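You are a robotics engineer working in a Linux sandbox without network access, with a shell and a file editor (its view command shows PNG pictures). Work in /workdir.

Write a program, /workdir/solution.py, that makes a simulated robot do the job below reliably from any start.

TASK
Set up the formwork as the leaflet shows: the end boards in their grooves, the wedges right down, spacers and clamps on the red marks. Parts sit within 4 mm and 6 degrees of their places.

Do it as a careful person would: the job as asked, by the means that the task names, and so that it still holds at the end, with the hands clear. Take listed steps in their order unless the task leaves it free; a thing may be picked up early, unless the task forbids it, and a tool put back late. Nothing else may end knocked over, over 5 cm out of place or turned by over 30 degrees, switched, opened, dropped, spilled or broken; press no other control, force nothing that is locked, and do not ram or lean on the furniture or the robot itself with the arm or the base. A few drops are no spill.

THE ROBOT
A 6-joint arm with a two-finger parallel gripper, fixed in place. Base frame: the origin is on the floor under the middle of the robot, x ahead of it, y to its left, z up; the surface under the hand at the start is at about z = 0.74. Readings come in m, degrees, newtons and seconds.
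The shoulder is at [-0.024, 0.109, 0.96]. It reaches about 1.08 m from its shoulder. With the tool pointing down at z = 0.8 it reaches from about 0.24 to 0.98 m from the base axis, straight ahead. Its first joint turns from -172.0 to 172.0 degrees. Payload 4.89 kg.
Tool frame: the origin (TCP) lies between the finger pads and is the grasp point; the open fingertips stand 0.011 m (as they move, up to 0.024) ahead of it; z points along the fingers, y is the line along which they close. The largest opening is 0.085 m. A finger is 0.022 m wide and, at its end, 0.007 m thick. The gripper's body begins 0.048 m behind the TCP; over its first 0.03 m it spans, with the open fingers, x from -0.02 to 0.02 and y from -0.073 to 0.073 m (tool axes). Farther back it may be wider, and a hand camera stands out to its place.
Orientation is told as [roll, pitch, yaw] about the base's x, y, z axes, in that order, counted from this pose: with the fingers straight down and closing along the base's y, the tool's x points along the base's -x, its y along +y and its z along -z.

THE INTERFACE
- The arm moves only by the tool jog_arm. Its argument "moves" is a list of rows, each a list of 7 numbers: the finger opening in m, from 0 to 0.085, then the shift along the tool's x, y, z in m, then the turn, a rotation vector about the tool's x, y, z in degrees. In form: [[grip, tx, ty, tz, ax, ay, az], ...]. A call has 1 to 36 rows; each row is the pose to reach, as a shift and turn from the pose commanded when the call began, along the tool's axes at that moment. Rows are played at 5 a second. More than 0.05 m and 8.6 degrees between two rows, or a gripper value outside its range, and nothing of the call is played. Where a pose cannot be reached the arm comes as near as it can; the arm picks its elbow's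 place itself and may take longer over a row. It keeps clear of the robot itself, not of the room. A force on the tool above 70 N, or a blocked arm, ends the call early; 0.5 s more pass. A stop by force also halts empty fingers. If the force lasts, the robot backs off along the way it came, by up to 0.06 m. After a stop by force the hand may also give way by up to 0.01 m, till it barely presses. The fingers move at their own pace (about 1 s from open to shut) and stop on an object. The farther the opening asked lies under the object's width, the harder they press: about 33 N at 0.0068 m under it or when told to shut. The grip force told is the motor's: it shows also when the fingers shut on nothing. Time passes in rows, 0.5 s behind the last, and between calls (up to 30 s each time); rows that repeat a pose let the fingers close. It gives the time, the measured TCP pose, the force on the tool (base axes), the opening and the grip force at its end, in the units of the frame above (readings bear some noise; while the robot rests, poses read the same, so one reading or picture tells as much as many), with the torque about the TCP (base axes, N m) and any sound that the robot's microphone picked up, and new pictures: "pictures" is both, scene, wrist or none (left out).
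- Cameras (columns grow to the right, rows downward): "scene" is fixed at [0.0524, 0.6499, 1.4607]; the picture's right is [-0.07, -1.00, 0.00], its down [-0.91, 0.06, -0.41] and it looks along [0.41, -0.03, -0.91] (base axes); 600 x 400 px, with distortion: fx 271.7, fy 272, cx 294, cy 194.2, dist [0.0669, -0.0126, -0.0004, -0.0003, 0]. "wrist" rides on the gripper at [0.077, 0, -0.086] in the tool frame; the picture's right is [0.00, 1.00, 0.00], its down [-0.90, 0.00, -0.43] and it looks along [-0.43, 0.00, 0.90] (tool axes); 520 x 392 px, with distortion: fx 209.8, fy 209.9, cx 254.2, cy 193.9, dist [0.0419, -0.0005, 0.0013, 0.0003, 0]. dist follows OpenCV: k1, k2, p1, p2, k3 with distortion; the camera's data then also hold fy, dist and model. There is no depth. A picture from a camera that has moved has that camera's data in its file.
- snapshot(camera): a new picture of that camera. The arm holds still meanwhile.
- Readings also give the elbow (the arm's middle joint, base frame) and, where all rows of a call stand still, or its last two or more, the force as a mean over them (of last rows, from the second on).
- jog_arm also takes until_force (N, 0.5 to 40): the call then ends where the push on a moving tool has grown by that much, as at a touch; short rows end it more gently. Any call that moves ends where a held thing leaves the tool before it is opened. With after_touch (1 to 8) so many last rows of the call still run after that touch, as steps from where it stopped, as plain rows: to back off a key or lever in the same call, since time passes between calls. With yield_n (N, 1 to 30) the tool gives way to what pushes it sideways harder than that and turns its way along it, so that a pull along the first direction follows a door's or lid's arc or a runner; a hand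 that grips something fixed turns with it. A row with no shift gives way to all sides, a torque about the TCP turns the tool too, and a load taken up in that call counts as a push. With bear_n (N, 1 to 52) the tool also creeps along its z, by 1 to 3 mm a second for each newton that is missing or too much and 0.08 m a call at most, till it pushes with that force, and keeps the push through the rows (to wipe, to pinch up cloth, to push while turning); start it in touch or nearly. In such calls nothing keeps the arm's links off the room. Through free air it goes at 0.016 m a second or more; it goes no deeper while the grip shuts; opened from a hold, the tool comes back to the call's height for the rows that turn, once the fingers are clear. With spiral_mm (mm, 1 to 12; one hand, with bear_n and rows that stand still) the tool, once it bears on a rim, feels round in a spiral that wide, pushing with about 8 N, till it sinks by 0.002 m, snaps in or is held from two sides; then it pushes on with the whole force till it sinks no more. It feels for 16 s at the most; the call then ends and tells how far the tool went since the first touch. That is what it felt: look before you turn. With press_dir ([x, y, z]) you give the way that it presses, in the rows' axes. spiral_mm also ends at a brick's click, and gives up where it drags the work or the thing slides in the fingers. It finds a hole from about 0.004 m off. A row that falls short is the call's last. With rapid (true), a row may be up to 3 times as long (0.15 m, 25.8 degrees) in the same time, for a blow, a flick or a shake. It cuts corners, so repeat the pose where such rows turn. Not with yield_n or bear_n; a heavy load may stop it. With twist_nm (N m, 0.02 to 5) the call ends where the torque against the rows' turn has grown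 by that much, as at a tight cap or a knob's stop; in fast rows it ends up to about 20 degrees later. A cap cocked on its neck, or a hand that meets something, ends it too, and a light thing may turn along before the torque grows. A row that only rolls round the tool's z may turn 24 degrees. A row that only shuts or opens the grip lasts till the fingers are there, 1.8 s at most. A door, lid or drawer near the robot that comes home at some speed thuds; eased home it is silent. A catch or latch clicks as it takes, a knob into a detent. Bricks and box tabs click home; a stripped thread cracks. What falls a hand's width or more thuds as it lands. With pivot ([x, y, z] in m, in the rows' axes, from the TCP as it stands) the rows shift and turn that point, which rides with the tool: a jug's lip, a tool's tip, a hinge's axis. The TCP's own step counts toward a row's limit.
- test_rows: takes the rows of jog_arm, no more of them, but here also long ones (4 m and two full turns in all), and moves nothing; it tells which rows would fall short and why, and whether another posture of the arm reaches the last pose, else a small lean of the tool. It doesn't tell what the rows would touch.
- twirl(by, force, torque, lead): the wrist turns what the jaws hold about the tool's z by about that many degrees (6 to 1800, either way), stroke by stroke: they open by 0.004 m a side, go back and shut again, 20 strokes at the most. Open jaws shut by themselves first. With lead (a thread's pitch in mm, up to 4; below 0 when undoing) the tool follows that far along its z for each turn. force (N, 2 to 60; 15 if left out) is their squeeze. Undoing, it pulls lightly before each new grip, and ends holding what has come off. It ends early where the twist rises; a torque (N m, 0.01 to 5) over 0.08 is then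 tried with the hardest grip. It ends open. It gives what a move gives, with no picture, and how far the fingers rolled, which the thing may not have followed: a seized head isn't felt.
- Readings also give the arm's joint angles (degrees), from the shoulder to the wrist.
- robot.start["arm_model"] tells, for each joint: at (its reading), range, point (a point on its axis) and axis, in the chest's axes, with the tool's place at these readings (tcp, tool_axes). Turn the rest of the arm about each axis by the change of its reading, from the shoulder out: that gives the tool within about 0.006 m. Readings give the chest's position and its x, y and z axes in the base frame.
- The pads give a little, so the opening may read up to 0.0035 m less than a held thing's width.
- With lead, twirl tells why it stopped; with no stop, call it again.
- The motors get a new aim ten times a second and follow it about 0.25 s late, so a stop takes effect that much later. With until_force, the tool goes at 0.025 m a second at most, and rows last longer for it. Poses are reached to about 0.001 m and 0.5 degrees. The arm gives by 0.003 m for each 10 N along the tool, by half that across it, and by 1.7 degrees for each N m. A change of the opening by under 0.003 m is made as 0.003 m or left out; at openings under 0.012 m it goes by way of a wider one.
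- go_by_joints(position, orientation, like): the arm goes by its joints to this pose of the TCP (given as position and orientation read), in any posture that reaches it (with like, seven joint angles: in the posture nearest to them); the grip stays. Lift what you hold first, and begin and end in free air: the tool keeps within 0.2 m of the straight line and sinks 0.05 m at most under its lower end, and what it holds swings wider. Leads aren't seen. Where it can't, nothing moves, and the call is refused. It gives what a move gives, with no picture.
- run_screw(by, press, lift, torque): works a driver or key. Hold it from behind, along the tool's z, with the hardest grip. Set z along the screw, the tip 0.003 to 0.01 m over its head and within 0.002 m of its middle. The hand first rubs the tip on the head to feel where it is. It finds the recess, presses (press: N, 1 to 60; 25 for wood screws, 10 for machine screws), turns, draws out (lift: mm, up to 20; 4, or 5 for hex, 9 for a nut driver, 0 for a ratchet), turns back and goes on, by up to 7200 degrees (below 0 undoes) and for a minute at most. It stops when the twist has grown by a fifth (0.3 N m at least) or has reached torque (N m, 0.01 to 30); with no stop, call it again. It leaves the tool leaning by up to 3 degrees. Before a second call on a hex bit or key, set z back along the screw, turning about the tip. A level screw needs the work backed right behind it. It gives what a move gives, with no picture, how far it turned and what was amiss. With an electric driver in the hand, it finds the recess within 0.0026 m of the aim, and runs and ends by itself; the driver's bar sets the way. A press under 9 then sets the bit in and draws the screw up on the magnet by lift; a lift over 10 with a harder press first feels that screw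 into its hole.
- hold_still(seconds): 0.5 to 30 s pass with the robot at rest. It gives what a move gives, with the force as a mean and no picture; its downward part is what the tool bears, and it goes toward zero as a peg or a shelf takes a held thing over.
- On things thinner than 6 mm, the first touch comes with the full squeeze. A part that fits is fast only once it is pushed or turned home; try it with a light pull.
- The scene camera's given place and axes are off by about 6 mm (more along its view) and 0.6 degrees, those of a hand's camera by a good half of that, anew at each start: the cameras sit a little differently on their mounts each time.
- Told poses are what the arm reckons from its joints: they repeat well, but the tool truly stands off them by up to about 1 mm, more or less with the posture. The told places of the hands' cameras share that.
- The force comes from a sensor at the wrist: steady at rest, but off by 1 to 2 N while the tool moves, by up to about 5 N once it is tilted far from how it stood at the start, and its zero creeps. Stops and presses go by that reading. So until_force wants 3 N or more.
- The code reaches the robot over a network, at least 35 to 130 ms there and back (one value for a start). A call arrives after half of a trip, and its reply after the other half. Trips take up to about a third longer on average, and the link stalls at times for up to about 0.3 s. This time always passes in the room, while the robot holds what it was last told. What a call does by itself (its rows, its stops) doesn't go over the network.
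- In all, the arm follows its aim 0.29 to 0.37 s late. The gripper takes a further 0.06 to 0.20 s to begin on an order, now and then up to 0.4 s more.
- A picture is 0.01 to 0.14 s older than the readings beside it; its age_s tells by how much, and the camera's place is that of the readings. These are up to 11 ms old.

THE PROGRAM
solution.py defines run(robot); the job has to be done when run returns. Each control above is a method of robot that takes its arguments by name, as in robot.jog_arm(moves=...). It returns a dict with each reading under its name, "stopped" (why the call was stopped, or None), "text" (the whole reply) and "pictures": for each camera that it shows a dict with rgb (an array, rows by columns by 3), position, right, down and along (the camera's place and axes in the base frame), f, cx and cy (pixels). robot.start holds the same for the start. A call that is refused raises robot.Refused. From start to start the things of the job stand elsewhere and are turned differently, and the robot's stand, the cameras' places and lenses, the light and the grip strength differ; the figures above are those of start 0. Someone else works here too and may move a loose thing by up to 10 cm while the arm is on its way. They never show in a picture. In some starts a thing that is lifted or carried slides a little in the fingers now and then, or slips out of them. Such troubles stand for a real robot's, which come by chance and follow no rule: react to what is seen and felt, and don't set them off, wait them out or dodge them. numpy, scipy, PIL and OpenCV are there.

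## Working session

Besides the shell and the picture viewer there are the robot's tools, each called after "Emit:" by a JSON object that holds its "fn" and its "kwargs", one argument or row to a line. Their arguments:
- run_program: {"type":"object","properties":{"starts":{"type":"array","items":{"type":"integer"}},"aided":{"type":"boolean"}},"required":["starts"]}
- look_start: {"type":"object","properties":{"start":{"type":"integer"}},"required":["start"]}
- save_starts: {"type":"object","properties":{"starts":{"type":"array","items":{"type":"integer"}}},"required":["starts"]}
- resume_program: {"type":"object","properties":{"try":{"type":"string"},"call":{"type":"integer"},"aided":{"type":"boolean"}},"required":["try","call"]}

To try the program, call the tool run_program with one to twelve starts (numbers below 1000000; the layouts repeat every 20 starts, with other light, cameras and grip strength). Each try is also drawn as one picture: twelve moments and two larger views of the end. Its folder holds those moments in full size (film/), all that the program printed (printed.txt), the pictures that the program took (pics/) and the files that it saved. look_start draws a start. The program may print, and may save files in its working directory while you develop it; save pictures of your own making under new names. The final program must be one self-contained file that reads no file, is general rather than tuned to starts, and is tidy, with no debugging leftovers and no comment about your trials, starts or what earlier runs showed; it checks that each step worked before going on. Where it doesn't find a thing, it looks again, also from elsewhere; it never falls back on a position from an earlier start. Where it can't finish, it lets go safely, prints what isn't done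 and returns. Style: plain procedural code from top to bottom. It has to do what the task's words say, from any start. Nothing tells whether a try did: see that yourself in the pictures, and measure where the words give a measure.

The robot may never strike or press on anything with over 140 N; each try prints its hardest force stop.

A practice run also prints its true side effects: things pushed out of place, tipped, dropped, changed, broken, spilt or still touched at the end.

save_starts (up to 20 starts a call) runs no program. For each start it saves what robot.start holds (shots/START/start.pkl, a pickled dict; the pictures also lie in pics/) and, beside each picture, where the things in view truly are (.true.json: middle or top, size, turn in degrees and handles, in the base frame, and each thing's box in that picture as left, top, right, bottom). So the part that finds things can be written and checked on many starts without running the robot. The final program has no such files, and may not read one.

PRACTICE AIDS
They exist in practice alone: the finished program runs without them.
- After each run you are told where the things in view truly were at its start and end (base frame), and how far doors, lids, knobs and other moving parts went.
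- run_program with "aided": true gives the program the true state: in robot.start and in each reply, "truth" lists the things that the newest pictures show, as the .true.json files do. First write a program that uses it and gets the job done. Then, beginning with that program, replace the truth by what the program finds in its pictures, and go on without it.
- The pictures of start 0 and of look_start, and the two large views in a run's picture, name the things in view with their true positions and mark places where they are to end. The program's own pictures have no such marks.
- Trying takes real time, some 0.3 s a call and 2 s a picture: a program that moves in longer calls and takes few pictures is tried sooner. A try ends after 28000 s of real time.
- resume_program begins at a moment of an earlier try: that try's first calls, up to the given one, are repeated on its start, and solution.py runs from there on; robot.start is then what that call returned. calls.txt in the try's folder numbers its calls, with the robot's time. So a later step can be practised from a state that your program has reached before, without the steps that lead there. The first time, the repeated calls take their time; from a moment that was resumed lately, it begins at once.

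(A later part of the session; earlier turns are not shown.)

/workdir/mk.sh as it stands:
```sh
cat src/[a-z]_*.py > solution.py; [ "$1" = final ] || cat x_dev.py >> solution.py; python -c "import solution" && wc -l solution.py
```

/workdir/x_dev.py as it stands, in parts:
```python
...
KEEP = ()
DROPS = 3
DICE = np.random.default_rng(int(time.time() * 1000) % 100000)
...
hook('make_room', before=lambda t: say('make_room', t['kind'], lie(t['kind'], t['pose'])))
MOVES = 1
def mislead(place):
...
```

```bash
cd /workdir && cat src/d_move.py src/e_plan.py
```

```text
# ---------------------------------------------------------------- moving

DOWN = spin(y=180)


def note(reply):
    """Keeps a reply's readings."""
    tool = np.eye(4)
    tool[:3, :3] = Rotation.from_euler("xyz", reply["orientation"], degrees=True).as_matrix()
    state["tool"] = frame(np.array(reply["position"]) * 1000 + state["bias"]) @ tool @ DOWN
    state["opening"] = min(reply["width"] * 1000, 85.3)
    state["force"] = np.array(reply.get("mean force") or reply["force"], float)
    state["reply"] = reply
    return reply


def play(poses, grip=None, **options):
    """Plays tool poses as rows; tells whether all were played. The reckoned aim is drawn toward the readings."""
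    if grip is not None:
        state["grip"] = float(np.clip(grip, 0, 85))
    for first in range(0, len(poses), 36):
        batch = poses[first:first + 36]
        steps = [inv(state["aim"]) @ pose for pose in batch]
        rows = [[state["grip"] / 1000, *(step[:3, 3] / 1000).tolist(), *turn_of(step).tolist()] for step in steps]
        try:
            reply = note(state["robot"].jog_arm(moves=rows, **options))
        except state["robot"].Refused as refusal:
            raise Trouble(f"a move was refused ({refusal})") from refusal
        miss = inv(batch[-1]) @ state["tool"]
        if reply["stopped"] or not is_near(batch[-1], state["tool"], 12, 4):
            state["aim"] = state["tool"]
            return False
        state["aim"] = batch[-1] @ frame(0.4 * miss[:3, 3], 0.3 * turn_of(miss))
    return True


def lean_and_yaw(tool):
    """Splits the tool's turn into a lean and a yaw, the yaw counted so as to pass the wrist's free range."""
    axis = np.cross((0, 0, -1), tool[:3, 2])
    lean = axis / max(norm(axis), 1e-9) * np.degrees(np.arctan2(norm(axis), -tool[2, 2]))
    joints = posture(tool)
    middle = joints["swing"] - joints["roll"] if joints else heading(tool[:3, 3]) - 12
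    return np.r_[lean[:2], middle + wrap(heading(-(spin(*-lean) @ tool)[:3, 0]) - middle)]


def glide(start, goal, step=45.0, turn=8.0):
    """Poses along a straight line that speed up and slow down smoothly."""
    first, last = (np.r_[pose[:3, 3], lean_and_yaw(pose)] for pose in (start, goal))
    span = last - first
    count = int(1.5 * max(norm(span[:3]) / step, (norm(span[3:5]) + abs(span[5])) / turn)) + 1
    share = np.arange(1, count + 1) / count
    return [frame(p[:3], (p[3], p[4], 0)) @ spin(z=p[5]) @ DOWN for p in first + span * (share ** 2 * (3 - 2 * share))[:, None]]


def bulk(tool, opening, load):
    """Balls (x, y, z, radius) for the hand and its load, which is given as (kind, pose in the tool)."""
    balls = hand_balls(round(opening))
    if load is not None:
        balls = np.vstack([balls, body_of(*load)])
    return np.column_stack([carry(tool, balls[:, :3]), balls[:, 3]])


def body_of(kind, pose):
    return np.insert(carry(pose, SHAPES[kind]["probes"]), 3, 0, 1)


def gap(balls, things, limit=40.0):
    """The least gap between some balls and the things, up to a limit."""
    if not things:
        return limit
    shapes, poses = [SHAPES[thing["kind"]] for thing in things], np.array([thing["pose"] for thing in things])
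    middles, halves = (np.array([shape[key] for shape in shapes])[..., None] for key in ("middle", "half"))
    local = poses[:, :3, :3].transpose(0, 2, 1) @ (balls[:, :3].T - poses[:, :3, 3:])
    near = (abs(local - middles) - halves).max(1) - balls[:, 3] < limit
    return min([limit] + [(distance(local[index].T[near[index]], shapes[index]["solids"]) - balls[near[index], 3]).min()
                          for index in np.flatnonzero(near.any(1))])


def headroom(balls):
    return (balls[:, 2] - balls[:, 3]).min() - state["table"]


def clearance(tool, opening, things, load=None, limit=40.0):
    """The least gap between the arm, the hand and its load, and the table and the things."""
    joints = posture(tool)
    if joints is None:
        return -100.0
    balls = np.vstack([bulk(tool, opening, load), joints["balls"]])
    return min(headroom(balls), gap(balls, things, limit))


def direct_route(start, goal, opening, load):
    """A clear way from one tool pose to another: up, across above all loose things, and down."""
    things = obstacles()

    def leg_is_clear(first, last, need, growth, wanted):
        return all(clearance(pose, opening, things, load, wanted) >= min(wanted, need + growth * norm(pose[:3, 3] - first[:3, 3]))
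                   for pose in glide(first, last, 20, 6)[::-1])

    ends = (start, goal)
    needs = [max(clearance(end, opening, things, load), least) - 1.5 for end, least in zip(ends, (-5, 0))]
    top = max(end[2, 3] + max(0, 110 - headroom(bulk(end, opening, load))) for end in ends)
    for wanted in (24.0, 9.0):
        for rise in (0, 25, 55, 100, 160, 230):
            stops = []
            for end, need in zip(ends, needs):
                above = raised(end, top + rise - end[2, 3])
                drawn = [(shifted(above, -share * end[:3, 3] * (1, 1, 0)), 0.15 * (share != 0))
                         for share in (0, 0.03, 0.07, 0.13, 0.2, -0.07, -0.15)]
                stops.append(next((stop for stop, growth in drawn if clearance(stop, opening, things, load, wanted) >= wanted
                                   and leg_is_clear(end, stop, need, growth, wanted)), None))
            if all(stop is not None for stop in stops) and leg_is_clear(*stops, wanted, 0, wanted):
                return glide(start, stops[0]) + glide(*stops) + glide(stops[1], goal) + [goal]
    return None


def route(start, goal, opening, load=None):
    """A clear way, if need be by a stop in easy reach, which leads round the robot's base or out of an awkward posture."""
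    if path := direct_route(start, goal, opening, load):
        return path
    bearing = (heading(start[:3, 3]) + heading(goal[:3, 3])) / 2
    stop = spin(z=bearing) @ frame((580, 0, state["table"] + 300)) @ DOWN
    way_out = [start]
    for pose in glide(start, stop, 20, 4):
        if posture(way_out[-1]) is None:
            way_out.append(pose)
    legs = [direct_route(way_out[-1], stop, opening, load), direct_route(stop, goal, opening, load)]
    return way_out + legs[0] + legs[1] if all(legs) else None


def obstacles(*but):
    return [thing for thing in state["things"] if thing["pose"] is not None and not any(thing is other for other in but)]


def still_held():
    return state["held"] is not None and state["opening"] > state["held"]["width"] - 5


def check_hold():
    if state["held"] is not None and not still_held():
        raise Trouble("the part slipped out of the fingers")


def follow(path, grip):
    """Plays a path through free air."""
    played = play(path, grip)
    check_hold()
    if not played:
        raise Trouble("the hand was stopped on its way")


def travel(goal, grip=None):
    """Takes the hand, with what it holds, to a pose by a clear way."""
    held = state["held"]
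    load = held and (held["thing"]["kind"], held["pose"])
    path = route(state["aim"], goal, max(state["opening"], grip or 0), load)
    if path is None:
        raise Trouble("there is no clear way for the hand")
    follow(path, grip)


def slide(goal, grip=None):
    """A short straight move in free air."""
    follow(glide(state["aim"], goal, 14, 4) + [goal], grip)


def creep(goal, force, step=2.0):
    """A slow straight move that ends at a touch; tells whether it got to the end without one."""
    move = inv(state["aim"]) @ goal
    count = int(np.clip(norm(move[:3, 3]) / step, 2, 36))
    shares = np.arange(1, count + 1) / count
    return play([state["aim"] @ frame(move[:3, 3] * share, turn_of(move) * share) for share in shares], until_force=force)


def backed(tool, by):
    return shifted(tool, -by * tool[:3, 2])


def snap(camera="wrist"):
    reply = state["robot"].snapshot(camera=camera)
    if camera == "scene":
        return make_view(reply["pictures"][camera])
    return make_view(reply["pictures"][camera], state["tool"], state["opening"])


def looking(point, yaw, away, pitch):
    """The tool pose from which the hand camera has a point in the free middle of its picture."""
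    tool = spin(z=yaw) @ spin(y=pitch) @ DOWN
    return frame(np.array(point) - tool[:3, :3] @ (CAMERA + away * np.array((-0.26, 0, 0.966)))) @ tool


def view_of(point, yaw=None, away=370, pitches=(10, 0, -10, -20, -30, -40)):
    """Takes a picture of a point from above, or from as near there as the arm gets; gives a list with that one, or an empty list."""
    for pitch in pitches:
        tool = looking(point, heading(point) if yaw is None else yaw, away, pitch)
        if clearance(tool, 85, obstacles()) > 20 and (path := route(state["aim"], tool, 85)):
            if not play(path, 85):
                if "force" in (state["reply"]["stopped"] or ""):
                    raise Trouble("the hand was stopped on its way")
                play([state["aim"]] * 2)
            return [snap()]
    return []


# ---------------------------------------------------------------- planning grasps

# Where a part can be held: the point, the axis along which the fingers close, the width there,
# how far the fingertips may reach past the point, and what speaks against that hold.
HOLDS = dict(
    side=[((x, 0, 58), "y", 20.8, (10, 4), abs(x) / 12) for x in (0, -20, 20)],
    end=[((x, 0, 58), "y", 14.8, (10, 4), abs(x) / 10) for x in (0, -15, 15, -30, 30)],
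    wedge=[((0, y, 73), "x", 35, (10, 4), abs(y) / 6) for y in (0, -4, 4, -7, 7)] + [((0, 0, 77), "y", 19.5, (8, 3), 4)],
    spacer=[((x, 0, 19), "y", 22, (7, 3), abs(x) / 5) for x in (0, -8, 8, -15, 15, -24, 24, -40, 40)],
    bar=[((x, 0, 0), "y", 10.4, (7, 3), abs(x) / 12) for x in (0, -15, 15, -35, 35)],
    pipe=[((0, 0, 56), "y", 25, (10, 4), 0)],
    clamp=[((x, 0, 36), "y", 19.4, (8, 3), abs(x) / 10) for x in (0, -15, 15)])

# Further holds, from all round, for a part that has fallen.
ODD_HOLDS = dict(
    side=[((x, 0, 35), "z", 69.8, (7, 3, -1), abs(x) / 7) for x in (0, -15, 15, -35, 35, -60, 60, -90, 90)]
    + [((x, 0, 58), "y", 20.8, (10, 4), abs(x) / 7) for x in (-50, 50, -90, 90)],
    end=[((x, 0, 35), "z", 69.5, (5, 2, -1), abs(x) / 10) for x in (0, -20, 20, -40, 40)]
    + [((x, 0, z), "y", 14.8, (10, 4), 3) for x in (-45, 45) for z in (35, 58)],
    wedge=[((0, 0, z), "x", 35, (5, 1), 2) for z in (30, 50, 70)] + [((0, 0, z), "y", 11.3 + z / 8.5, (12, 6), 3) for z in (35, 55, 72)],
    spacer=[((x, 0, 13.5), axis, width, (9, 5, 1), abs(x) / 10) for x in (0, -41, 41) for axis, width in (("y", 22), ("z", 27))],
    bar=[((x, 0, 0), "y", 10.4, (7, 3), abs(x) / 8) for x in (-60, 60, -90, 90)],
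    pipe=[((0, 0, z), "y", 25, (10, 6, 2), 1) for z in (35, 50)],
    clamp=[((x, 0, 36), axis, width, (7, 3, -1), abs(x) / 8) for x in (0, -15, 15, -35, 35, -55, 55) for axis, width in (("y", 19.4), ("z", 11.9))])
CLOSING = dict(x=spin(z=90), y=UPRIGHT, z=spin(x=90))

# The turns about its middle that leave a part looking the same.
SAME = dict(
    side=[UPRIGHT, spin(y=180)], end=[UPRIGHT, spin(z=180), spin(x=180), spin(y=180)],
    wedge=[UPRIGHT, spin(z=180)], spacer=[UPRIGHT, spin(z=180)], clamp=[UPRIGHT, spin(z=180)],
    bar=[spin(z=flip) @ spin(x=roll) for flip in (0, 180) for roll in range(0, 360, 4)],
    pipe=[spin(x=flip) @ spin(z=turn) for flip in (0, 180) for turn in range(0, 360, 15)])

# Tilting the hand this far lets its camera see the end face of the part in the fingers.
TILT = dict(clamp=15)

LOOK = 85.0
RELEASE = 8.0


def alike(kind, pose):
    middle = frame(SHAPES[kind]["middle"])
    return [pose @ middle @ turn @ inv(middle) for turn in SAME[kind]]


def slant(tool):
    return degrees(acos(max(-1, min(1, -tool[2, 2]))))


def slant_cost(tool):
    return slant(tool) / 15 + (slant(tool) / 30) ** 2


def pose_cost(tools, opening, things):
    """What speaks against some tool poses: tight gaps, a stretched arm, a twisted wrist."""
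    least = 6.0
    for tool in tools:
        least = clearance(tool, opening, things, limit=least)
        if least < 1.2:
            return np.inf
    joints = [posture(tool) for tool in tools]
    bend, roll = min(each["bend"] for each in joints), max(abs(each["roll"]) for each in joints)
    return (6 - least) ** 2 / 3 + max(0, 32 - bend) / 5 + roll / 200 + max(0, roll - 145) / 8


def best_setting(in_hand, width, goals, things):
    """Of some goals, the one that suits a hold best, as (cost, goal); the goal is None if none does."""
    back = inv(in_hand)
    tools = np.array([goal["pose"] for goal in goals]) @ back
    options = [(goals[index]["cost"] + slant_cost(tools[index]), index) for index in np.flatnonzero(tools[:, 2, 2] < -0.35)]
    best = np.inf, None
    for cost, index in sorted(options):
        if cost >= best[0]:
            break
        goal, tool = goals[index], tools[index]
        way = [shifted(tool, goal["way"] * goal["hover"] * share) for share in (0, 1.0, 0.5)]
        cost += pose_cost(way + [backed(tool, 30)], width + RELEASE, things)
        if cost < best[0] and posture(raised(way[1], 30)):
            best = cost, goal
    return best


@cache
def grasps_of(kind, odd):
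    """The ways to hold a part, as (cost, the tool's pose in the part, width, openings in which the hand clears the part)."""
    part, grasps = [dict(kind=kind, pose=UPRIGHT)], []
    for point, axis, width, depths, cost in (ODD_HOLDS if odd else HOLDS)[kind]:
        for tilt in range(-180, 180, 15) if odd else np.arange(-97.5, 98, 7.5):
            for flip in (0, 180) if kind == "side" or axis == "z" else (0,):
                for depth in depths:
                    grasp = frame(point) @ CLOSING[axis] @ spin(z=flip) @ spin(y=tilt) @ DOWN @ frame((0, 0, depth - fingertip(width)))
                    against = cost + (depths[0] - depth) / 4 + (3 if odd else np.clip(TILT.get(kind, -99) + tilt, 0, 20) * 0.4)
                    openings = [opening for opening in (min(width + 16, 85), width + 11, width + 7)
                                if all(gap(bulk(backed(grasp, by), opening, None), part, 2) > 1.2 for by in (0, 20, 40))]
                    if openings:
                        grasps.append((against, grasp, width, openings))
    return grasps


def best_grasp(thing, goals, bound=np.inf, odd=False, settings=None):
    """The best way to take a thing so that it can be set at one of some goals; None if there is none."""
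    kind, others = thing["kind"], obstacles(thing)
    grasps = grasps_of(kind, False) + (grasps_of(kind, True) if odd else [])
    options = [(cost + slant_cost(pose @ grasp), pose, grasp, width, openings) for pose in alike(kind, thing["pose"])
               for cost, grasp, width, openings in grasps if pose[2, :3] @ grasp[:3, 2] < -0.4]
    best, least = None, min((goal["cost"] for goal in goals), default=np.inf)
    settings = {} if settings is None else settings
    for cost, pose, grasp, width, openings in sorted(options, key=lambda option: option[0]):
        tool = pose @ grasp
        if cost + least >= bound:
            break
        if cost + settings.get(id(grasp), least) >= bound or clearance(tool, width, others, limit=2) < 1.2:
            continue
        if id(grasp) not in settings:
            settings[id(grasp)] = best_setting(inv(grasp), width, goals, others)[0]
        way = [tool, backed(tool, LOOK), backed(tool, 25), backed(tool, 55), raised(tool, 45)]
        for opening in openings:
            total = cost + settings[id(grasp)] + (width + 16 - opening) / 6
            if total < bound and (total := total + pose_cost(way, opening, others)) < bound:
                bound = total
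                best = dict(thing=thing, cost=total, turn=inv(thing["pose"]) @ pose, grasp=grasp, width=width, opening=opening)
    return best
```

```bash
cd /workdir && cat src/f_form.py
```

```text
# ---------------------------------------------------------------- the form

# The leaflet's steps. A place is a kind of part and a side of the plate.
STEPS = [(kind, side) for kind in ("side", "end", "wedge", "spacer", "bar", "pipe", "clamp") for side in (1, -1)]
NAMES = dict(side="side board", end="end board", wedge="wedge", spacer="spacer", bar="bar", pipe="pipe", clamp="clamp")

# How far above its place a part waits for the last look, and how far above it it first meets a rim.
HOVER = dict(side=32, end=82, wedge=80, spacer=82, bar=62, pipe=26, clamp=42)
ENTRY = dict(side=13, end=70, wedge=38, spacer=70, bar=10, pipe=14, clamp=30)

# How hard a part that is well in may be pushed, and how far above its place it may then be let go.
PUSH = dict(side=7, end=7, wedge=18, spacer=7, bar=7, pipe=7, clamp=12)
SHORT = dict(side=5, end=20, wedge=14, spacer=8, bar=7.5, pipe=7, clamp=18)
PRESSED = ("end", "wedge", "clamp")


def home(place):
    """Where the leaflet puts a part."""
    kind, side = place
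    return state["plate"]["pose"] @ dict(
        side=frame((0, side * 62.6, FLOOR), (0, 0, 90 + side * 90)), end=frame((side * 125, 0, FLOOR), (0, 0, 90)),
        wedge=frame((side * 38, -78.4, FLOOR + 0.3), (3.4, 0, 0)), spacer=frame((side * 85, 0, FLOOR), (0, 0, 90)),
        bar=frame((0, side * 25, FLOOR + 22.2)), pipe=frame((side * 35, 0, FLOOR)),
        clamp=frame((side * 85, 0, RIM - 30.2), (0, 0, 90)))[kind]


def part_at(place):
    return next((thing for thing in state["things"] if thing["place"] == place), None)


def on_plate(thing):
    x, y, z = carry(inv(state["plate"]["pose"]) @ thing["pose"], SHAPES[thing["kind"]]["probes"]).T
    return ((abs(x) < 182) & (y > -122) & (y < 102) & (z > FLOOR - 4)).any()


def spanning(first, last, z):
    """The level pose, at a height over the table, whose x runs through two points."""
    return frame((*(first + last)[:2] / 2, state["table"] + z), (0, 0, heading(last - first)))


def point_of(place, point):
    """A point of a set part, given as it would lie in the plate's frame if the part were right at home."""
    part = part_at(place)
    return carry(part["pose"] @ inv(home(place)) @ state["plate"]["pose"], point)


def target(place):
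    """Where to set a part so that it fits those that are set already."""
    kind, side = place
    plate = state["plate"]["pose"]
    if place == ("side", -1):
        return shifted(home(place), -2 * plate[:3, 1])
    if kind in ("end", "spacer", "clamp"):
        x, _, z = carry(inv(plate), home(place)[:3, 3])
        first, last = (point_of(("side", s), (x, s * 58, RIM)) for s in BOTH)
        if kind == "end":
            return spanning(first, last, z)
        return shifted(home(place), plate[:3, 1] * carry(inv(plate), (first + last) / 2)[1])
    if kind == "bar":
        pose = spanning(*(point_of(("spacer", s), (s * 85, side * 25, FLOOR + 22)) for s in BOTH), FLOOR + 22.2)
        return pose @ frame((-carry(inv(plate), pose[:3, 3])[0], 0, 0))
    return home(place)


def goals_for(place):
    """The poses in which a part may be let go at its place, each with the way in and a cost.

    The back board and the wedges go in aslant, along the rail and the blocks. A spacer may be let
    go on one edge, leaning inward so that the knuckles clear the end board, and a wedge part way down.
    """
    kind, side = place
    plate, pose = state["plate"]["pose"], target(place)
    way = plate[:3, :3] @ (0, -0.09 if kind == "wedge" or place == ("side", 1) else 0, 1)
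    variants = [(pose, 0, 0)]
    if kind == "spacer":
        edge = plate @ frame((side * 74, 0, FLOOR))
        variants += [(edge @ frame((side * lean / 12, 0, 0), (0, -side * lean, 0)) @ inv(edge) @ pose, 0, lean / 6) for lean in range(6, 25, 3)]
    if kind == "wedge":
        variants += [(shifted(pose, way * short), short, 2 + short / 4) for short in (6, 12)]
    return [dict(pose=each, rest=pose, way=way, hover=HOVER[kind] - short, entry=ENTRY[kind] - short,
                 spare=0 if short else 12, cost=cost, place=place)
            for variant, short, cost in variants for each in alike(kind, variant)]


def offset(kind, pose, wanted):
    """How far a part is off a pose, in mm at its middle and in degrees, and its pose as named nearest to that."""
    named = max(alike(kind, pose), key=lambda each: np.trace(wanted[:3, :3].T @ each[:3, :3]))
    middle, axis = SHAPES[kind]["middle"], dict(bar=0, pipe=2).get(kind)
    turn = norm(turn_of(inv(wanted) @ named))
    if axis is not None:
        turn = np.degrees(np.arcsin(min(1, norm(np.cross(wanted[:3, axis], named[:3, axis])))))
    return norm(carry(named, middle) - carry(wanted, middle)), turn, named


# ---------------------------------------------------------------- putting a part down on the way

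# The ways of resting on the bench, from the one nearest to a part's place to the farthest. A fallen
# part is stood up by turning it about the closing line, which for most goes by way of its end.
STAGES = dict(
    side=[[UPRIGHT], [ON_END], FALLEN["side"]], end=[[UPRIGHT], [ON_END], [spin(x=90)]],
    wedge=[[UPRIGHT], [spin(x=86.6)], [spin(x=180)], [ON_END]], spacer=[[UPRIGHT], [ON_END], FALLEN["spacer"]],
    bar=[[UPRIGHT]], pipe=[[UPRIGHT], [ON_END]], clamp=[[UPRIGHT], [ON_END], FALLEN["clamp"]])


def free_spot(*but):
    """The freest spot of the bench in front of the plate, at an easy reach."""
    plate, things = state["plate"]["pose"], obstacles(*but)
    worth = {}
    for x in range(-440, 441, 30):
        for y in range(-330, 1, 30):
            spot = carry(plate, (x, y, 0))
            room = min(gap(np.array([[*spot[:2], spot[2] + 15, 0]]), things, 220), y + 440)
            awkward = abs(norm(spot[:2]) - 580) / 5 + 3 * max(0, heading(spot) - 65)
            worth[tuple(spot)] = room - awkward - 1000 * (not 430 < norm(spot[:2]) < 760)
    return max(worth, key=worth.get)


def stops_at(spot, thing, turns):
    """The poses that a part has room for on a spot of the bench, resting in some ways and turned every way."""
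    poses = [frame(spot, (0, 0, yaw)) @ resting(thing["kind"], turn) for turn in turns for yaw in range(0, 360, 30)]
    return [pose for pose in poses if gap(body_of(thing["kind"], pose), obstacles(thing)) > 15]


def stop_goals(kind, pose, cost):
    return [dict(pose=each, rest=each, way=np.array([0, 0, 1.0]), hover=25, entry=0, spare=12, cost=cost, place=None)
            for each in alike(kind, pose)]


def spare_goals(thing):
    """Goals on a free spot for a part that is merely to be out of the hand or out of the way."""
    kind, spot = thing["kind"], free_spot(thing)
    return [goal for stage, turns in enumerate(STAGES[kind]) for pose in stops_at(spot, thing, turns)
            for goal in stop_goals(kind, pose, 6 * stage)]


def plan_for(thing, goals):
    """The best grasp of a part, and its goals: the given ones, and stops from which it can be taken anew for them."""
    kind, pose, spot = thing["kind"], thing["pose"], free_spot(thing)
    plan = best_grasp(thing, goals, odd=True)
    for turns in STAGES[kind]:
        bound = plan["cost"] if plan else 150
        stops, settings = [], {}
        for thing["pose"] in stops_at(spot, thing, turns) if bound > 22 else ():
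            onward = best_grasp(thing, goals, min([bound - 10] + [stop["cost"] - 4 for stop in stops]), True, settings)
            stops += stop_goals(kind, thing["pose"], onward["cost"] + 10) if onward else []
        thing["pose"], goals = pose, goals + stops
        plan = (stops and best_grasp(thing, goals, bound, odd=True)) or plan
    return plan, goals


def free_without(thing, others):
    """Whether a part could be taken if some others were out of the way."""
    everything, goals = state["things"], spare_goals(thing)
    state["things"] = obstacles(*others)
    plan = best_grasp(thing, goals, 150, odd=True)
    state["things"] = everything
    return plan is not None


def plan_drag(thing):
    """Where to press on a part and how far to draw it so that it can be grasped, or else has more room, as (tool, move, can be)."""
    kind, pose, others, shape = thing["kind"], thing["pose"], obstacles(thing), SHAPES[thing["kind"]]
    tops = carry(pose, shape["skin"][shape["facing"] @ pose[2, :3] > 0.5])
    tops = tops[np.argsort(norm((tops - middle_of(thing))[:, :2], axis=1))][:30:4]
    tools = [frame(top, (0, 0, heading(top))) @ spin(y=-lean) @ spin(z=yaw) @ DOWN @ frame((0, 0, -fingertip(0)))
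             for top in tops for lean in (0, 25) for yaw in (0, 45, -45, 90)]
    tools = [tool for tool in tools if pose_cost([tool, raised(tool, 30)], 0, others) < np.inf]
    goals, settings, best, bound = spare_goals(thing), {}, (None, None, False), np.inf
    for move in np.vstack([at_height(circle(length, corners=12), 0) for length in (30, 60, 100)]):
        shares = (0.25, 0.5, 0.75, 1)
        if any(overlaps(kind, shifted(pose, move * share), others) for share in shares):
            continue
        tool = next((tool for tool in tools if pose_cost([shifted(tool, move * share) for share in shares], 0, others) < np.inf), None)
        if tool is None:
            continue
        thing["pose"] = shifted(pose, move)
        plan = best_grasp(thing, goals, min(bound, 150), True, settings)
        cramped = 200 - gap(body_of(kind, thing["pose"]), others) + abs(norm(middle_of(thing)[:2]) - 580) / 4
        swept = [dict(kind=kind, pose=shifted(pose, move * share)) for share in shares]
        shoves = any(overlaps(other["kind"], other["pose"], swept) for other in others)
        cost = (plan["cost"] if plan else cramped) + norm(move) / 20 + 30 * shoves
        if cost < bound:
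            best, bound = (tool, move, plan is not None), cost
    thing["pose"] = pose
    return best
```

```bash
cd /workdir && sed -n 1,270p src/g_task.py
```

```text
# ---------------------------------------------------------------- looking around

SURVEY = [(-300, 130), (-480, 30), (-330, -80), (0, -230), (300, -180), (480, -120), (480, 80), (300, 20), (250, 240), (430, 260)]
SECOND_SURVEY = [(500, 300), (330, 330), (130, 180), (380, 130), (540, -10), (400, -290), (170, -250), (-130, -280),
                 (-430, -230), (-500, 200), (-330, 300), (-130, 180)]


def add_thing(kind):
    state["things"].append(dict(kind=kind, pose=None, place=None, last=None, searches=0, faint=False))
    return state["things"][-1]


def plate_in(views, ground, bounds):
    """The plate's pose in some pictures, or None. A camera that is off along its view makes it seem higher or lower."""
    poses = [fit("plate", guess @ spin(z=turn), views, doubt=(20, 20, 8, 0.5, 0.5, 5), reaches=(4, 3, 2, 1.5))
             for rise in (0, -10, 10) for guess in guesses("plate", UPRIGHT, views, (raised(ground, rise), *bounds), 3) for turn in (0, 180)]
    pose = max(poses, key=lambda each: rate("plate", each, views)[0], default=None)
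    if pose is None or rate("plate", pose, views)[0] < 0.58:
        return None
    return frame((*pose[:2, 3], state["table"]), (0, 0, heading(pose[:3, 0])))


def measure_plate(rough):
    """Looks at the plate from several sides, which also calibrates the hand camera; gives the pictures if they bear it out."""
    middle = carry(rough, (0, 0, FLOOR))
    views = []
    for turn, away, pitch in ((0, 300, 10), (0, 230, -15), (90, 250, -12), (150, 270, 15), (-90, 250, -12)):
        views += view_of(middle, heading(middle) - 12 + turn, away, [pitch])
    for view in views if len(views) > 2 else ():
        plate = dict(pose=plate_in([view], rough, (-120, 120, -120, 120)))
        if plate["pose"] is not None:
            calibrate(plate, views)
            if rate("plate", plate["pose"], views)[0] > 0.65:
                state["plate"].update(plate)
                state.update(bias=reading_bias(views), table=plate["pose"][2, 3])
                return views
            state["mount"] = np.eye(4)
    return None


def find_plate():
    """Finds the plate in the scene picture, else with the hand camera from high up; gives the pictures that measure it."""
    views = [make_view(state["robot"].start["pictures"]["scene"])]
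    for swing in (None, 20, 60, -20, -60):
        if swing is not None:
            travel(spin(z=swing) @ frame((480, 0, state["table"] + 340)) @ DOWN, 85)
            views = [snap("scene"), snap()]
        rough = plate_in(views, frame((0, 0, state["table"])), (100, 900, -700, 900))
        for thing in state["things"]:
            thing["pose"] = rough
        if rough is not None and (close := measure_plate(rough)):
            return close
    raise Trouble("the base plate was not found")


def views_round(spot, away, most=5):
    """Takes pictures of a spot from above and from round about."""
    views, yaw = [], heading(spot)
    aside = np.cross((0, 0, 130), spot) / norm(spot[:2])
    for shift, turn, pitches in ((0, -70, (-10, -20, 0)), (0, 0, (-20, -30, -40)), (0, 70, (-10, -20, 0)), (0, 150, (-10, 0)),
                                 (0, 20, (10, 0)), (1, 0, (0, -15, -30)), (-1, 0, (0, -15, -30)), (0, 0, (-45,))):
        if len(views) < most:
            views += view_of(spot + shift * aside, yaw + turn, away, pitches)
    return views


def likeliest(views, spot, hint=(None, None)):
    """Of the things that lack a pose, the one that pictures round a spot bear out best, as (merit, kind, pose)."""
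    known, rated, plate = obstacles(), [(0, None, None)], state["plate"]["pose"]
    areas = [(frame((*spot[:2], state["table"])), -230, 230, -230, 230)]
    if norm(spot[:2] - plate[:2, 3]) < 350:
        areas.append((raised(plate, FLOOR), -150, 150, -120, 70))
    for kind in filter(lacking, SHAPES) if len(views) > 2 else ():
        rests = [USUAL[kind]] + [resting(kind, turn) for turn in FALLEN.get(kind, ())]
        poses = [pose for rest in rests for area in areas for pose, _ in candidates(kind, rest, views, area, 6)]
        poses += [fit(kind, home(place), views, known, (2, 2, 0.15, 0.02, 0.02, 2)) for place in STEPS if place[0] == kind and len(areas) > 1]
        rated += [(merit(kind, pose, views, known), kind, pose) for pose in poses if not overlaps(kind, pose, known)]
        if kind in NAMES:
            poses = any_way(kind, views, spot, [hint[1]] * (hint[0] == kind))
            rated += [(merit(kind, pose, views, known) - 0.04, kind, pose) for pose in poses]
    return max(rated, key=lambda entry: entry[0])


def hunt(spot):
    """Looks round a spot for things that lack a pose, and makes sure of each from close by."""
    wide = views_round(np.r_[spot[:2], state["table"] + 20], 340)
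    review(wide, 400)
    while lacking():
        worth, kind, pose = likeliest(wide, spot)
        for _ in range(3):
            if worth < 0.3:
                return
            centre = carry(pose, SHAPES[kind]["middle"])
            close = views_round(centre, 190 + 0.8 * SHAPES[kind]["radius"])
            review(close)
            worth, kind, pose = likeliest(close if len(close) > 3 else close + wide, centre, (kind, pose))
            if kind is None or norm(carry(pose, SHAPES[kind]["middle"]) - centre) < 110:
                break
        else:
            return
        if worth < 0.45:
            return
        thing = min(lacking(kind), key=lambda each: np.inf if each["last"] is None else norm(each["last"] - centre))
        thing["pose"] = pose
        check_flip(thing, close, 0)


def find_things(views=()):
    """Looks for what has no pose: round where it was last, in the form, all over the bench, then from other sides."""
    plate = state["plate"]["pose"]

    def hunt_for(things):
        for thing in things:
            if thing["pose"] is None and thing["last"] is not None:
                hunt(thing["last"])

    for thing in lacking():
        thing["searches"] += 1
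    hunt_for(lacking())
    views = list(views)
    for spots in (SURVEY, SECOND_SURVEY):
        if lacking():
            views += [view for spot in spots for view in view_of(carry(plate, (*spot, 0)))]
            review(views, 450)
            hunt_for(search(views, (plate, -620, 640, -400, 440)))
    for spot in ((0, 0), (-330, 50), (330, -100), (330, 150), (0, 200), (0, -250)):
        if lacking():
            hunt(carry(plate, (*spot, 0)))


def survey():
    """Finds the plate, the leaflet and all parts."""
    state["plate"], wall = add_thing("plate"), add_thing("wall")
    views = find_plate()
    plate = wall["pose"] = state["plate"]["pose"]
    add_thing("leaflet")
    for x in (0, -150, 150):
        if lacking("leaflet"):
            views += view_of(carry(plate, (x, 200, 0)), away=400)
            search(views, (plate, -300, 300, 200, 420))
    if lacking("leaflet"):
        raise Trouble("the leaflet, which the arm has to keep clear of, was not found")
    for kind in ["stand", "rack"] + [kind for kind, _ in STEPS]:
        add_thing(kind)
    find_things(views)


def refit_set(thing, views):
    """Refits a part that is set: right down where it was let go, unless the pictures clearly show it standing higher."""
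    kind, others, start = thing["kind"], obstacles(thing), thing["let_go"]
    pivot = frame(carry(start, SHAPES[kind]["middle"]), turn_of(state["plate"]["pose"]))
    slack = 0.3 if kind == "end" else 2.5
    down = fit(kind, start, views, others, (slack, slack, 0.03, 0.03, 0.03, slack), pivot, (4, 3, 2, 1.5))
    best = evidence(kind, down, views, others) * 1.15 + 5, down
    for rise in (4, 9, 15) if kind in PRESSED else ():
        high = fit(kind, raised(start, rise), views, others, (1, 1, 3, 2, 1, 1), pivot, (4, 3, 2, 1.5))
        if high[2, 3] > down[2, 3] + 2.5:
            best = max(best, (evidence(kind, high, views, others), high), key=lambda option: option[0])
    thing["pose"] = best[1]
    if kind == "side":
        check_flip(thing, views, 8)
    edges, _, amount = rate(kind, thing["pose"], views, others)
    if amount > 0.3 and edges < 0.25:
        lose(thing)


def inspect():
    """Looks into the form from two places and refits the parts that are set; those not seen there lose their place."""
    plate = state["plate"]["pose"]
    views = [view for x in (50, -50) for view in view_of(carry(plate, (x, -5, FLOOR)), heading(plate[:3, 1]), 255, [12])]
    if not views:
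        raise Trouble("the form cannot be seen")
    for view in views:
        view["told"] = inv(drift(view, [state["plate"]], obstacles(state["plate"]))) @ view["told"]
    for thing in obstacles():
        if thing["place"]:
            refit_set(thing, views)
    review(views)


# ---------------------------------------------------------------- taking and setting a part

def take(plan, goals):
    """Looks at a part from close by, grasps it and lifts it."""
    thing, missing = plan["thing"], len(lacking())
    for _ in range(3):
        tool = thing["pose"] @ plan["turn"] @ plan["grasp"]
        wide = clearance(backed(tool, LOOK), 85, obstacles()) > 10
        travel(backed(tool, LOOK), 85 if wide else plan["opening"])
        review([snap()])
        if len(lacking()) > missing:
            raise Trouble("things are not where they were")
        seen = thing["pose"] @ plan["turn"] @ plan["grasp"]
        if is_near(seen, tool, 5, 5) and clearance(seen, plan["opening"], obstacles(thing)) > 0.8:
            break
        plan = best_grasp(thing, goals, odd=True)
        if plan is None:
            raise Trouble("the part cannot be reached")
    else:
        raise Trouble("the part does not stay in one place")
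    lift = max(45, state["table"] + RIM + 12 - carry(thing["pose"], SHAPES[thing["kind"]]["corners"])[:, 2].min()) if on_plate(thing) else 0
    lose(thing)
    play([backed(seen, LOOK)], plan["opening"])
    if not creep(backed(seen, 35), 6, 5) or not creep(seen, 5, 3):
        raise Trouble("the fingers met something on the way to the part")
    play([seen], 0)
    if not -4.5 < state["opening"] - plan["width"] < 2.5:
        raise Trouble("the fingers did not close on the part")
    miss = inv(state["tool"]) @ seen
    pose = frame(miss[:3, 3] * (1, 0, 1)) @ inv(plan["grasp"])
    state["held"] = dict(thing=thing, width=plan["width"], pose=pose, grasped=pose)
    if not lift:
        slide(raised(seen, 45))
    elif not creep(raised(seen, lift), 20, 4):
        check_hold()
        creep(seen, 5)
        let_go(None)
        raise Trouble("the part is stuck")


def surprise(change, usual, jump, scale):
    """What speaks against a change: it is either within the usual play, or a jump."""
    return min((change / usual) ** 2 / 2, jump + abs(change) / scale)


def find_in_hand(view, touched):
    """The held part's pose in a picture. It may have sunk between the pads, or swung about them, chiefly after a touch."""
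    held, tool = state["held"], view["tool"]
    kind = held["thing"]["kind"]
    pads = tool @ frame((0, 0, fingertip(held["width"]) - 8)) @ spin(y=np.degrees(np.arctan2(-tool[2, 0], -tool[2, 2])))

    def against(pose, before):
        change = inv(pads) @ pose @ inv(tool @ before) @ pads
        aside, _, down = change[:3, 3]
        return (surprise(aside, 1.2, 2, 1) + surprise(down, 1, 1 if touched or down > 0 else 4, 8)
                + surprise(turn_of(change)[1], 1, 1 if touched else 2.5, 8)) * (3 if kind == "bar" else 1)

    starts = [(held["grasped"], 0, 0)] + [(held["pose"], sink, swing) for sink in (0, 2.5, 5, 8, 11, 15, -3, -7)
                                          for swing in (0, -3, 3, -6, 6, -10, 10, -15, 15, -21, 21, -28, 28)]
    poses = [fit_held(kind, pads @ frame((0, 0, sink), (0, swing, 0)) @ inv(pads) @ tool @ start, view, pads,
                      (0.8, 0.5, 1.5 if sink else 0.5, 0.8, 1.5 if swing else 0.4, 0.5), (5, 3, 2)) for start, sink, swing in starts]
    return max(poses, key=lambda pose: held_evidence(kind, pose, view) - min(against(pose, held["pose"]), against(pose, held["grasped"]) + 0.5))


def look_at_load(touched=False):
    """Takes a picture and finds how the part lies in the fingers; gives the picture with the part left out."""
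    held, view = state["held"], snap()
    check_hold()
    kind, pose = held["thing"]["kind"], find_in_hand(view, touched)
    if support(view, kind, pose).mean() < 0.3:
        raise Trouble("the part in the fingers was not made out")
    held["pose"] = inv(view["tool"]) @ pose
    for piece in SHAPES[kind]["pieces"]:
        blank(view, carry(pose, piece), 3)
    return view


def choose_goal(goals):
    """The goal that suits the part as it lies in the fingers; once chosen, a goal is kept if it can be."""
    held = state["held"]
    goal = best_setting(held["pose"], held["width"], goals, obstacles())[1]
    if goal is None:
        raise Trouble("the part cannot be set as it lies in the fingers")
    goal["cost"] = min(each["cost"] for each in goals) - 2
    return goal


def line_up(goals, touched):
    """Brings the held part right over one of its goals; gives that goal and the part's pose there, as the arm reckons it."""
    for _ in range(5):
```

```bash
cd /workdir && sed -n 271,520p src/g_task.py
```

```text
        goal = choose_goal(goals)
        tool = shifted(goal["pose"], goal["way"] * goal["hover"]) @ inv(state["held"]["pose"])
        if not is_near(state["aim"], tool, 60, 12):
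            travel(raised(tool, 30))
            look_at_load(touched)
            continue
        slide(tool)
        view = look_at_load(touched)
        form = [thing for thing in obstacles() if thing["place"] or thing["kind"] == "plate"]
        pose = drift(view, form, ()) @ goal["pose"] if goal["place"] else goal["pose"]
        if is_near(tool, shifted(pose, goal["way"] * goal["hover"]) @ inv(state["held"]["pose"]), 3, 2):
            return goal, pose
    raise Trouble("the part does not keep still in the fingers")


def steer(tool):
    """Goes down to a pose, and again while the readings put the held part's corners more than a hair beside it."""
    corners = carry(state["held"]["pose"], SHAPES[state["held"]["thing"]["kind"]]["corners"])
    for detour in ((0, 0, 0), (1.5, 0.7, 3), (-0.7, -1.5, 3)):
        play([shifted(tool, detour)] * 2 + [tool] * 2)
        errors = carry(state["tool"], corners) - carry(tool, corners)
        if norm(errors[corners[:, 2] > np.median(corners[:, 2]) - 1, :2].mean(0)) < 0.5:
            return


def lower(goal, pose):
    """Lowers the held part till it bears, with more force once it is well in; gives how far it stays above its goal."""
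    tool = pose @ inv(state["held"]["pose"])
    if goal["place"]:
        steer(shifted(tool, goal["way"] * min(goal["hover"] - 4, goal["entry"] + 8)))
    if creep(shifted(tool, -goal["way"] * min(3, goal["spare"])), 4) and goal["spare"]:
        creep(shifted(tool, -goal["way"] * goal["spare"]), 4, 1.5)
    if 1.5 < state["tool"][2, 3] - tool[2, 3] < goal["entry"] - 9:
        creep(shifted(tool, -2 * goal["way"]), PUSH[state["held"]["thing"]["kind"]], 1.5)
    return state["tool"][2, 3] - tool[2, 3]


def let_go(pose):
    """Opens the fingers a little and draws them back; the part is expected at a pose."""
    held = state["held"]
    play([state["aim"]], held["width"] + RELEASE)
    held["thing"].update(pose=pose, let_go=pose)
    state["held"] = None
    slide(backed(state["aim"], 30))


def set_down(goals):
    """Carries the held part to the goal that suits it and lets it go there, trying beside it if it catches on a rim."""
    thing, plate = state["held"]["thing"], state["plate"]["pose"]
    for attempt, aside in enumerate(((0, 0), (0.7, -0.7), (-0.7, 0.7), (-1.2, -0.7), (1.2, 0.7))):
        goal, pose = line_up(goals, attempt > 0)
        height = lower(goal, shifted(pose, plate[:3, :2] @ aside))
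        check_hold()
        if height < (SHORT[thing["kind"]] if goal["place"] else 22):
            let_go(goal["rest"])
            thing["place"] = goal["place"]
            return
        slide(shifted(state["aim"], goal["way"] * (goal["hover"] - height)))
    raise Trouble("the part does not go in")


def put_away():
    """Puts the held part down on a free spot, by touch alone."""
    held = state["held"]
    low = headroom(bulk(state["aim"], state["opening"], (held["thing"]["kind"], held["pose"])))
    if low < 100:
        creep(raised(state["aim"], 110 - low), 20, 4)
    goal = choose_goal(spare_goals(held["thing"]))
    tool = goal["pose"] @ inv(held["pose"])
    travel(raised(tool, 50))
    put_down(70)


def put_down(most):
    """Lowers the held part till it bears, and lets it go there."""
    creep(raised(state["aim"], -most), 4)
    state["held"]["thing"]["last"] = state["tool"][:3, 3]
    let_go(None)


def free_hand():
    """After trouble: puts a held part away, or else opens the fingers and draws back."""
    held = state["held"]
    if held is not None:
        play([state["aim"]] * 4)
    if still_held():
        put_away()
        return
    if held is not None:
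        held["thing"]["last"], state["held"] = state["tool"][:3, 3], None
    if state["grip"] == 0:
        play([state["aim"]], state["opening"] + 12)
    if headroom(bulk(state["aim"], state["opening"], None)) < 110:
        play(glide(state["aim"], backed(state["aim"], 45), 10))


def press(thing):
    """Pushes a part down with the shut fingertips."""
    top = carry(thing["pose"], (0, 0, 2 * SHAPES[thing["kind"]]["middle"][2]))
    plate = state["plate"]["pose"]
    tool = frame(top + (0, 0, fingertip(0)), (0, 0, heading(plate[:3, 1]))) @ DOWN
    travel(raised(tool, 22), 0)
    creep(raised(tool, -16), 20)
    slide(raised(state["aim"], 30))


def drag(thing, tool, move):
    """Presses on a part with the shut fingertips and draws it along."""
    travel(raised(tool, 25), 0)
    lose(thing)
    if not creep(raised(tool, -8), 4) and state["tool"][2, 3] < tool[2, 3] + 8:
        creep(raised(state["aim"], -3), 20)
        creep(shifted(state["aim"], move), 20, 4)
    slide(raised(state["aim"], 35))


def sits(part, place, shift, turn):
    off = offset(place[0], part["pose"], home(place))
    return off[0] < shift and off[1] < turn and off[2][2, 3] < home(place)[2, 3] + 0.8 * shift


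def is_home(place, strict=False):
    part = part_at(place)
    return part is not None and sits(part, place, *((3.2, 4.5) if strict else (4, 6)))


def move_part(parts, goals):
    """Takes the handiest of some parts to one of some goals, or to a stop on the way; tells whether one could be taken."""
    plans = [(plan, goals) for thing in parts if (plan := best_grasp(thing, goals, 20))]
    plans = plans or [option for thing in parts if (option := plan_for(thing, goals))[0]]
    if not plans:
        return False
    plan, goals = min(plans, key=lambda option: option[0]["cost"])
    take(plan, goals)
    set_down(goals)
    thing = plan["thing"]
    if thing["place"]:
        inspect()
    else:
        review(views_round(middle_of(thing), 200 + SHAPES[thing["kind"]]["radius"], 3), 450)
    return True


def set_after(place):
    """The parts that are set and belong to later steps than a place."""
    return [part for other in STEPS[STEPS.index(place):] if other[0] != place[0] and (part := part_at(other))]


def loose_parts():
    return [thing for thing in obstacles() if thing["kind"] in NAMES and not thing["place"]]


def make_room(thing):
    """For a part that cannot be taken: moves a neighbour away, undoes the last step or drags the part; tells whether one could be done."""
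    body = body_of(thing["kind"], thing["pose"])
    near = [other for other in loose_parts() if other is not thing and gap(body, [other], 70) < 70]
    near.sort(key=lambda other: gap(body, [other], 70))
    built = [part for place in STEPS[::-1] if (part := part_at(place)) and part is not thing]
    for away, first in [([other], [other]) for other in near] + [(near, near), (near + built, built[:1])]:
        if first and free_without(thing, away) and any(move_part([other], spare_goals(other)) for other in first):
            return True
    tool, move, frees = plan_drag(thing)
    if not frees and any(move_part([other], spare_goals(other)) for other in near):
        return True
    if tool is not None:
        drag(thing, tool, move)
    return tool is not None


def fill(place):
    """One move toward filling a place: what is in the way goes first, then the part is set or pressed home."""
    kind, part = place[0], part_at(place)
    strays = sorted(filter(on_plate, loose_parts()), key=lambda thing: -middle_of(thing)[2])
    for thing in strays:
        for other in STEPS:
            if other[0] == thing["kind"] and not part_at(other) and sits(thing, other, 3.2, 4.5):
                pose = offset(other[0], thing["pose"], home(other))[2]
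                thing.update(place=other, pose=pose, let_go=pose)
                return
    if part is not None and kind in PRESSED and part["pose"][2, 3] > home(place)[2, 3] + 2:
        press(part)
        inspect()
        return
    for thing in strays + set_after(place)[-1:]:
        if move_part([thing], goals_for(place) if thing["kind"] == kind and not part and not set_after(place) else spare_goals(thing)):
            return
    if any(make_room(thing) for thing in strays):
        return
    parts = [part] if part else [thing for thing in loose_parts() if thing["kind"] == kind]
    if not parts:
        raise Trouble("none was found")
    if not move_part(parts, goals_for(place)) and not any(make_room(thing) for thing in parts):
        raise Trouble("it cannot be taken as it lies")


def assemble():
    """Works on the first place that isn't filled, till all are. After trouble it frees the hand and looks anew."""
    tries, troubled = dict.fromkeys(STEPS, 0), False
    while True:
        place = next((each for each in STEPS if not is_home(each, tries[each] < 4 and not set_after(each))), None)
        if place is None and not troubled:
            return
        place = place or STEPS[-1]
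        tries[place] += 1
        if tries[place] > 30:
            raise Trouble(f"the {NAMES[place[0]]} did not come to sit right")
        try:
            if troubled:
                free_hand()
            if any(thing["searches"] < 2 or thing["kind"] == place[0] for thing in lacking()):
                find_things()
            if troubled:
                inspect()
            else:
                fill(place)
            troubled = False
        except FAILURES as trouble:
            print(f"{NAMES[place[0]]}: {trouble}")
            troubled = True


def give_up():
    """Leaves the hand empty and clear of the work."""
    for step in (free_hand, lambda: still_held() and put_down(300)):
        try:
            step()
        except FAILURES as trouble:
            print("While letting go:", trouble)


def run(robot):
    state.clear()
    state.update(robot=robot, mount=np.eye(4), bias=np.zeros(3), table=740.0, things=[], held=None, grip=85.0)
    learn_arm(robot.start)
    note(robot.start)
    state["aim"] = state["tool"]
    try:
        survey()
        assemble()
    except FAILURES as trouble:
        print("Stopped:", trouble)
        give_up()
    undone = [NAMES[place[0]] for place in STEPS if not is_home(place)]
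    print("Not done: " + ", ".join(undone) if undone else "The formwork is set up.")
```

```bash
cd /workdir && cp -r src src_v4 && sed -i 's/^DROPS = 3/DROPS = 0/; s/^MOVES = 1/MOVES = 0/' x_dev.py && sh mk.sh && cat tr.sh && ls runs | tail -3
```

```text
2022 solution.py
# usage: sh tr.sh RUN  -> condensed story
grep "DROP\|STOP\|PRINT\|likeliest\| take \|LOST\|put_away\|drag\|make_room\|press\|cpu\|Error" runs/$1/trace.txt | grep -v "test drop\|slipped\|raise " | sed 's/; the commanded pose is now the measured one//; s/stopped in //; s/ grasp \[[^]]*\]//; s/ c[0-9]* p/ p/; s/  */ /g; s/\[ /[/g; s/\.[0-9]\([] ]\)/\1/g' | awk '/ take /{ if ($0 ~ /up\[-?0\.?0?, -?0\.?0?, -?1/ && $0 !~ /cost [2-9][0-9]/) next } {print}' | cut -c1-130
018_start77
018_start78
018_start79
```

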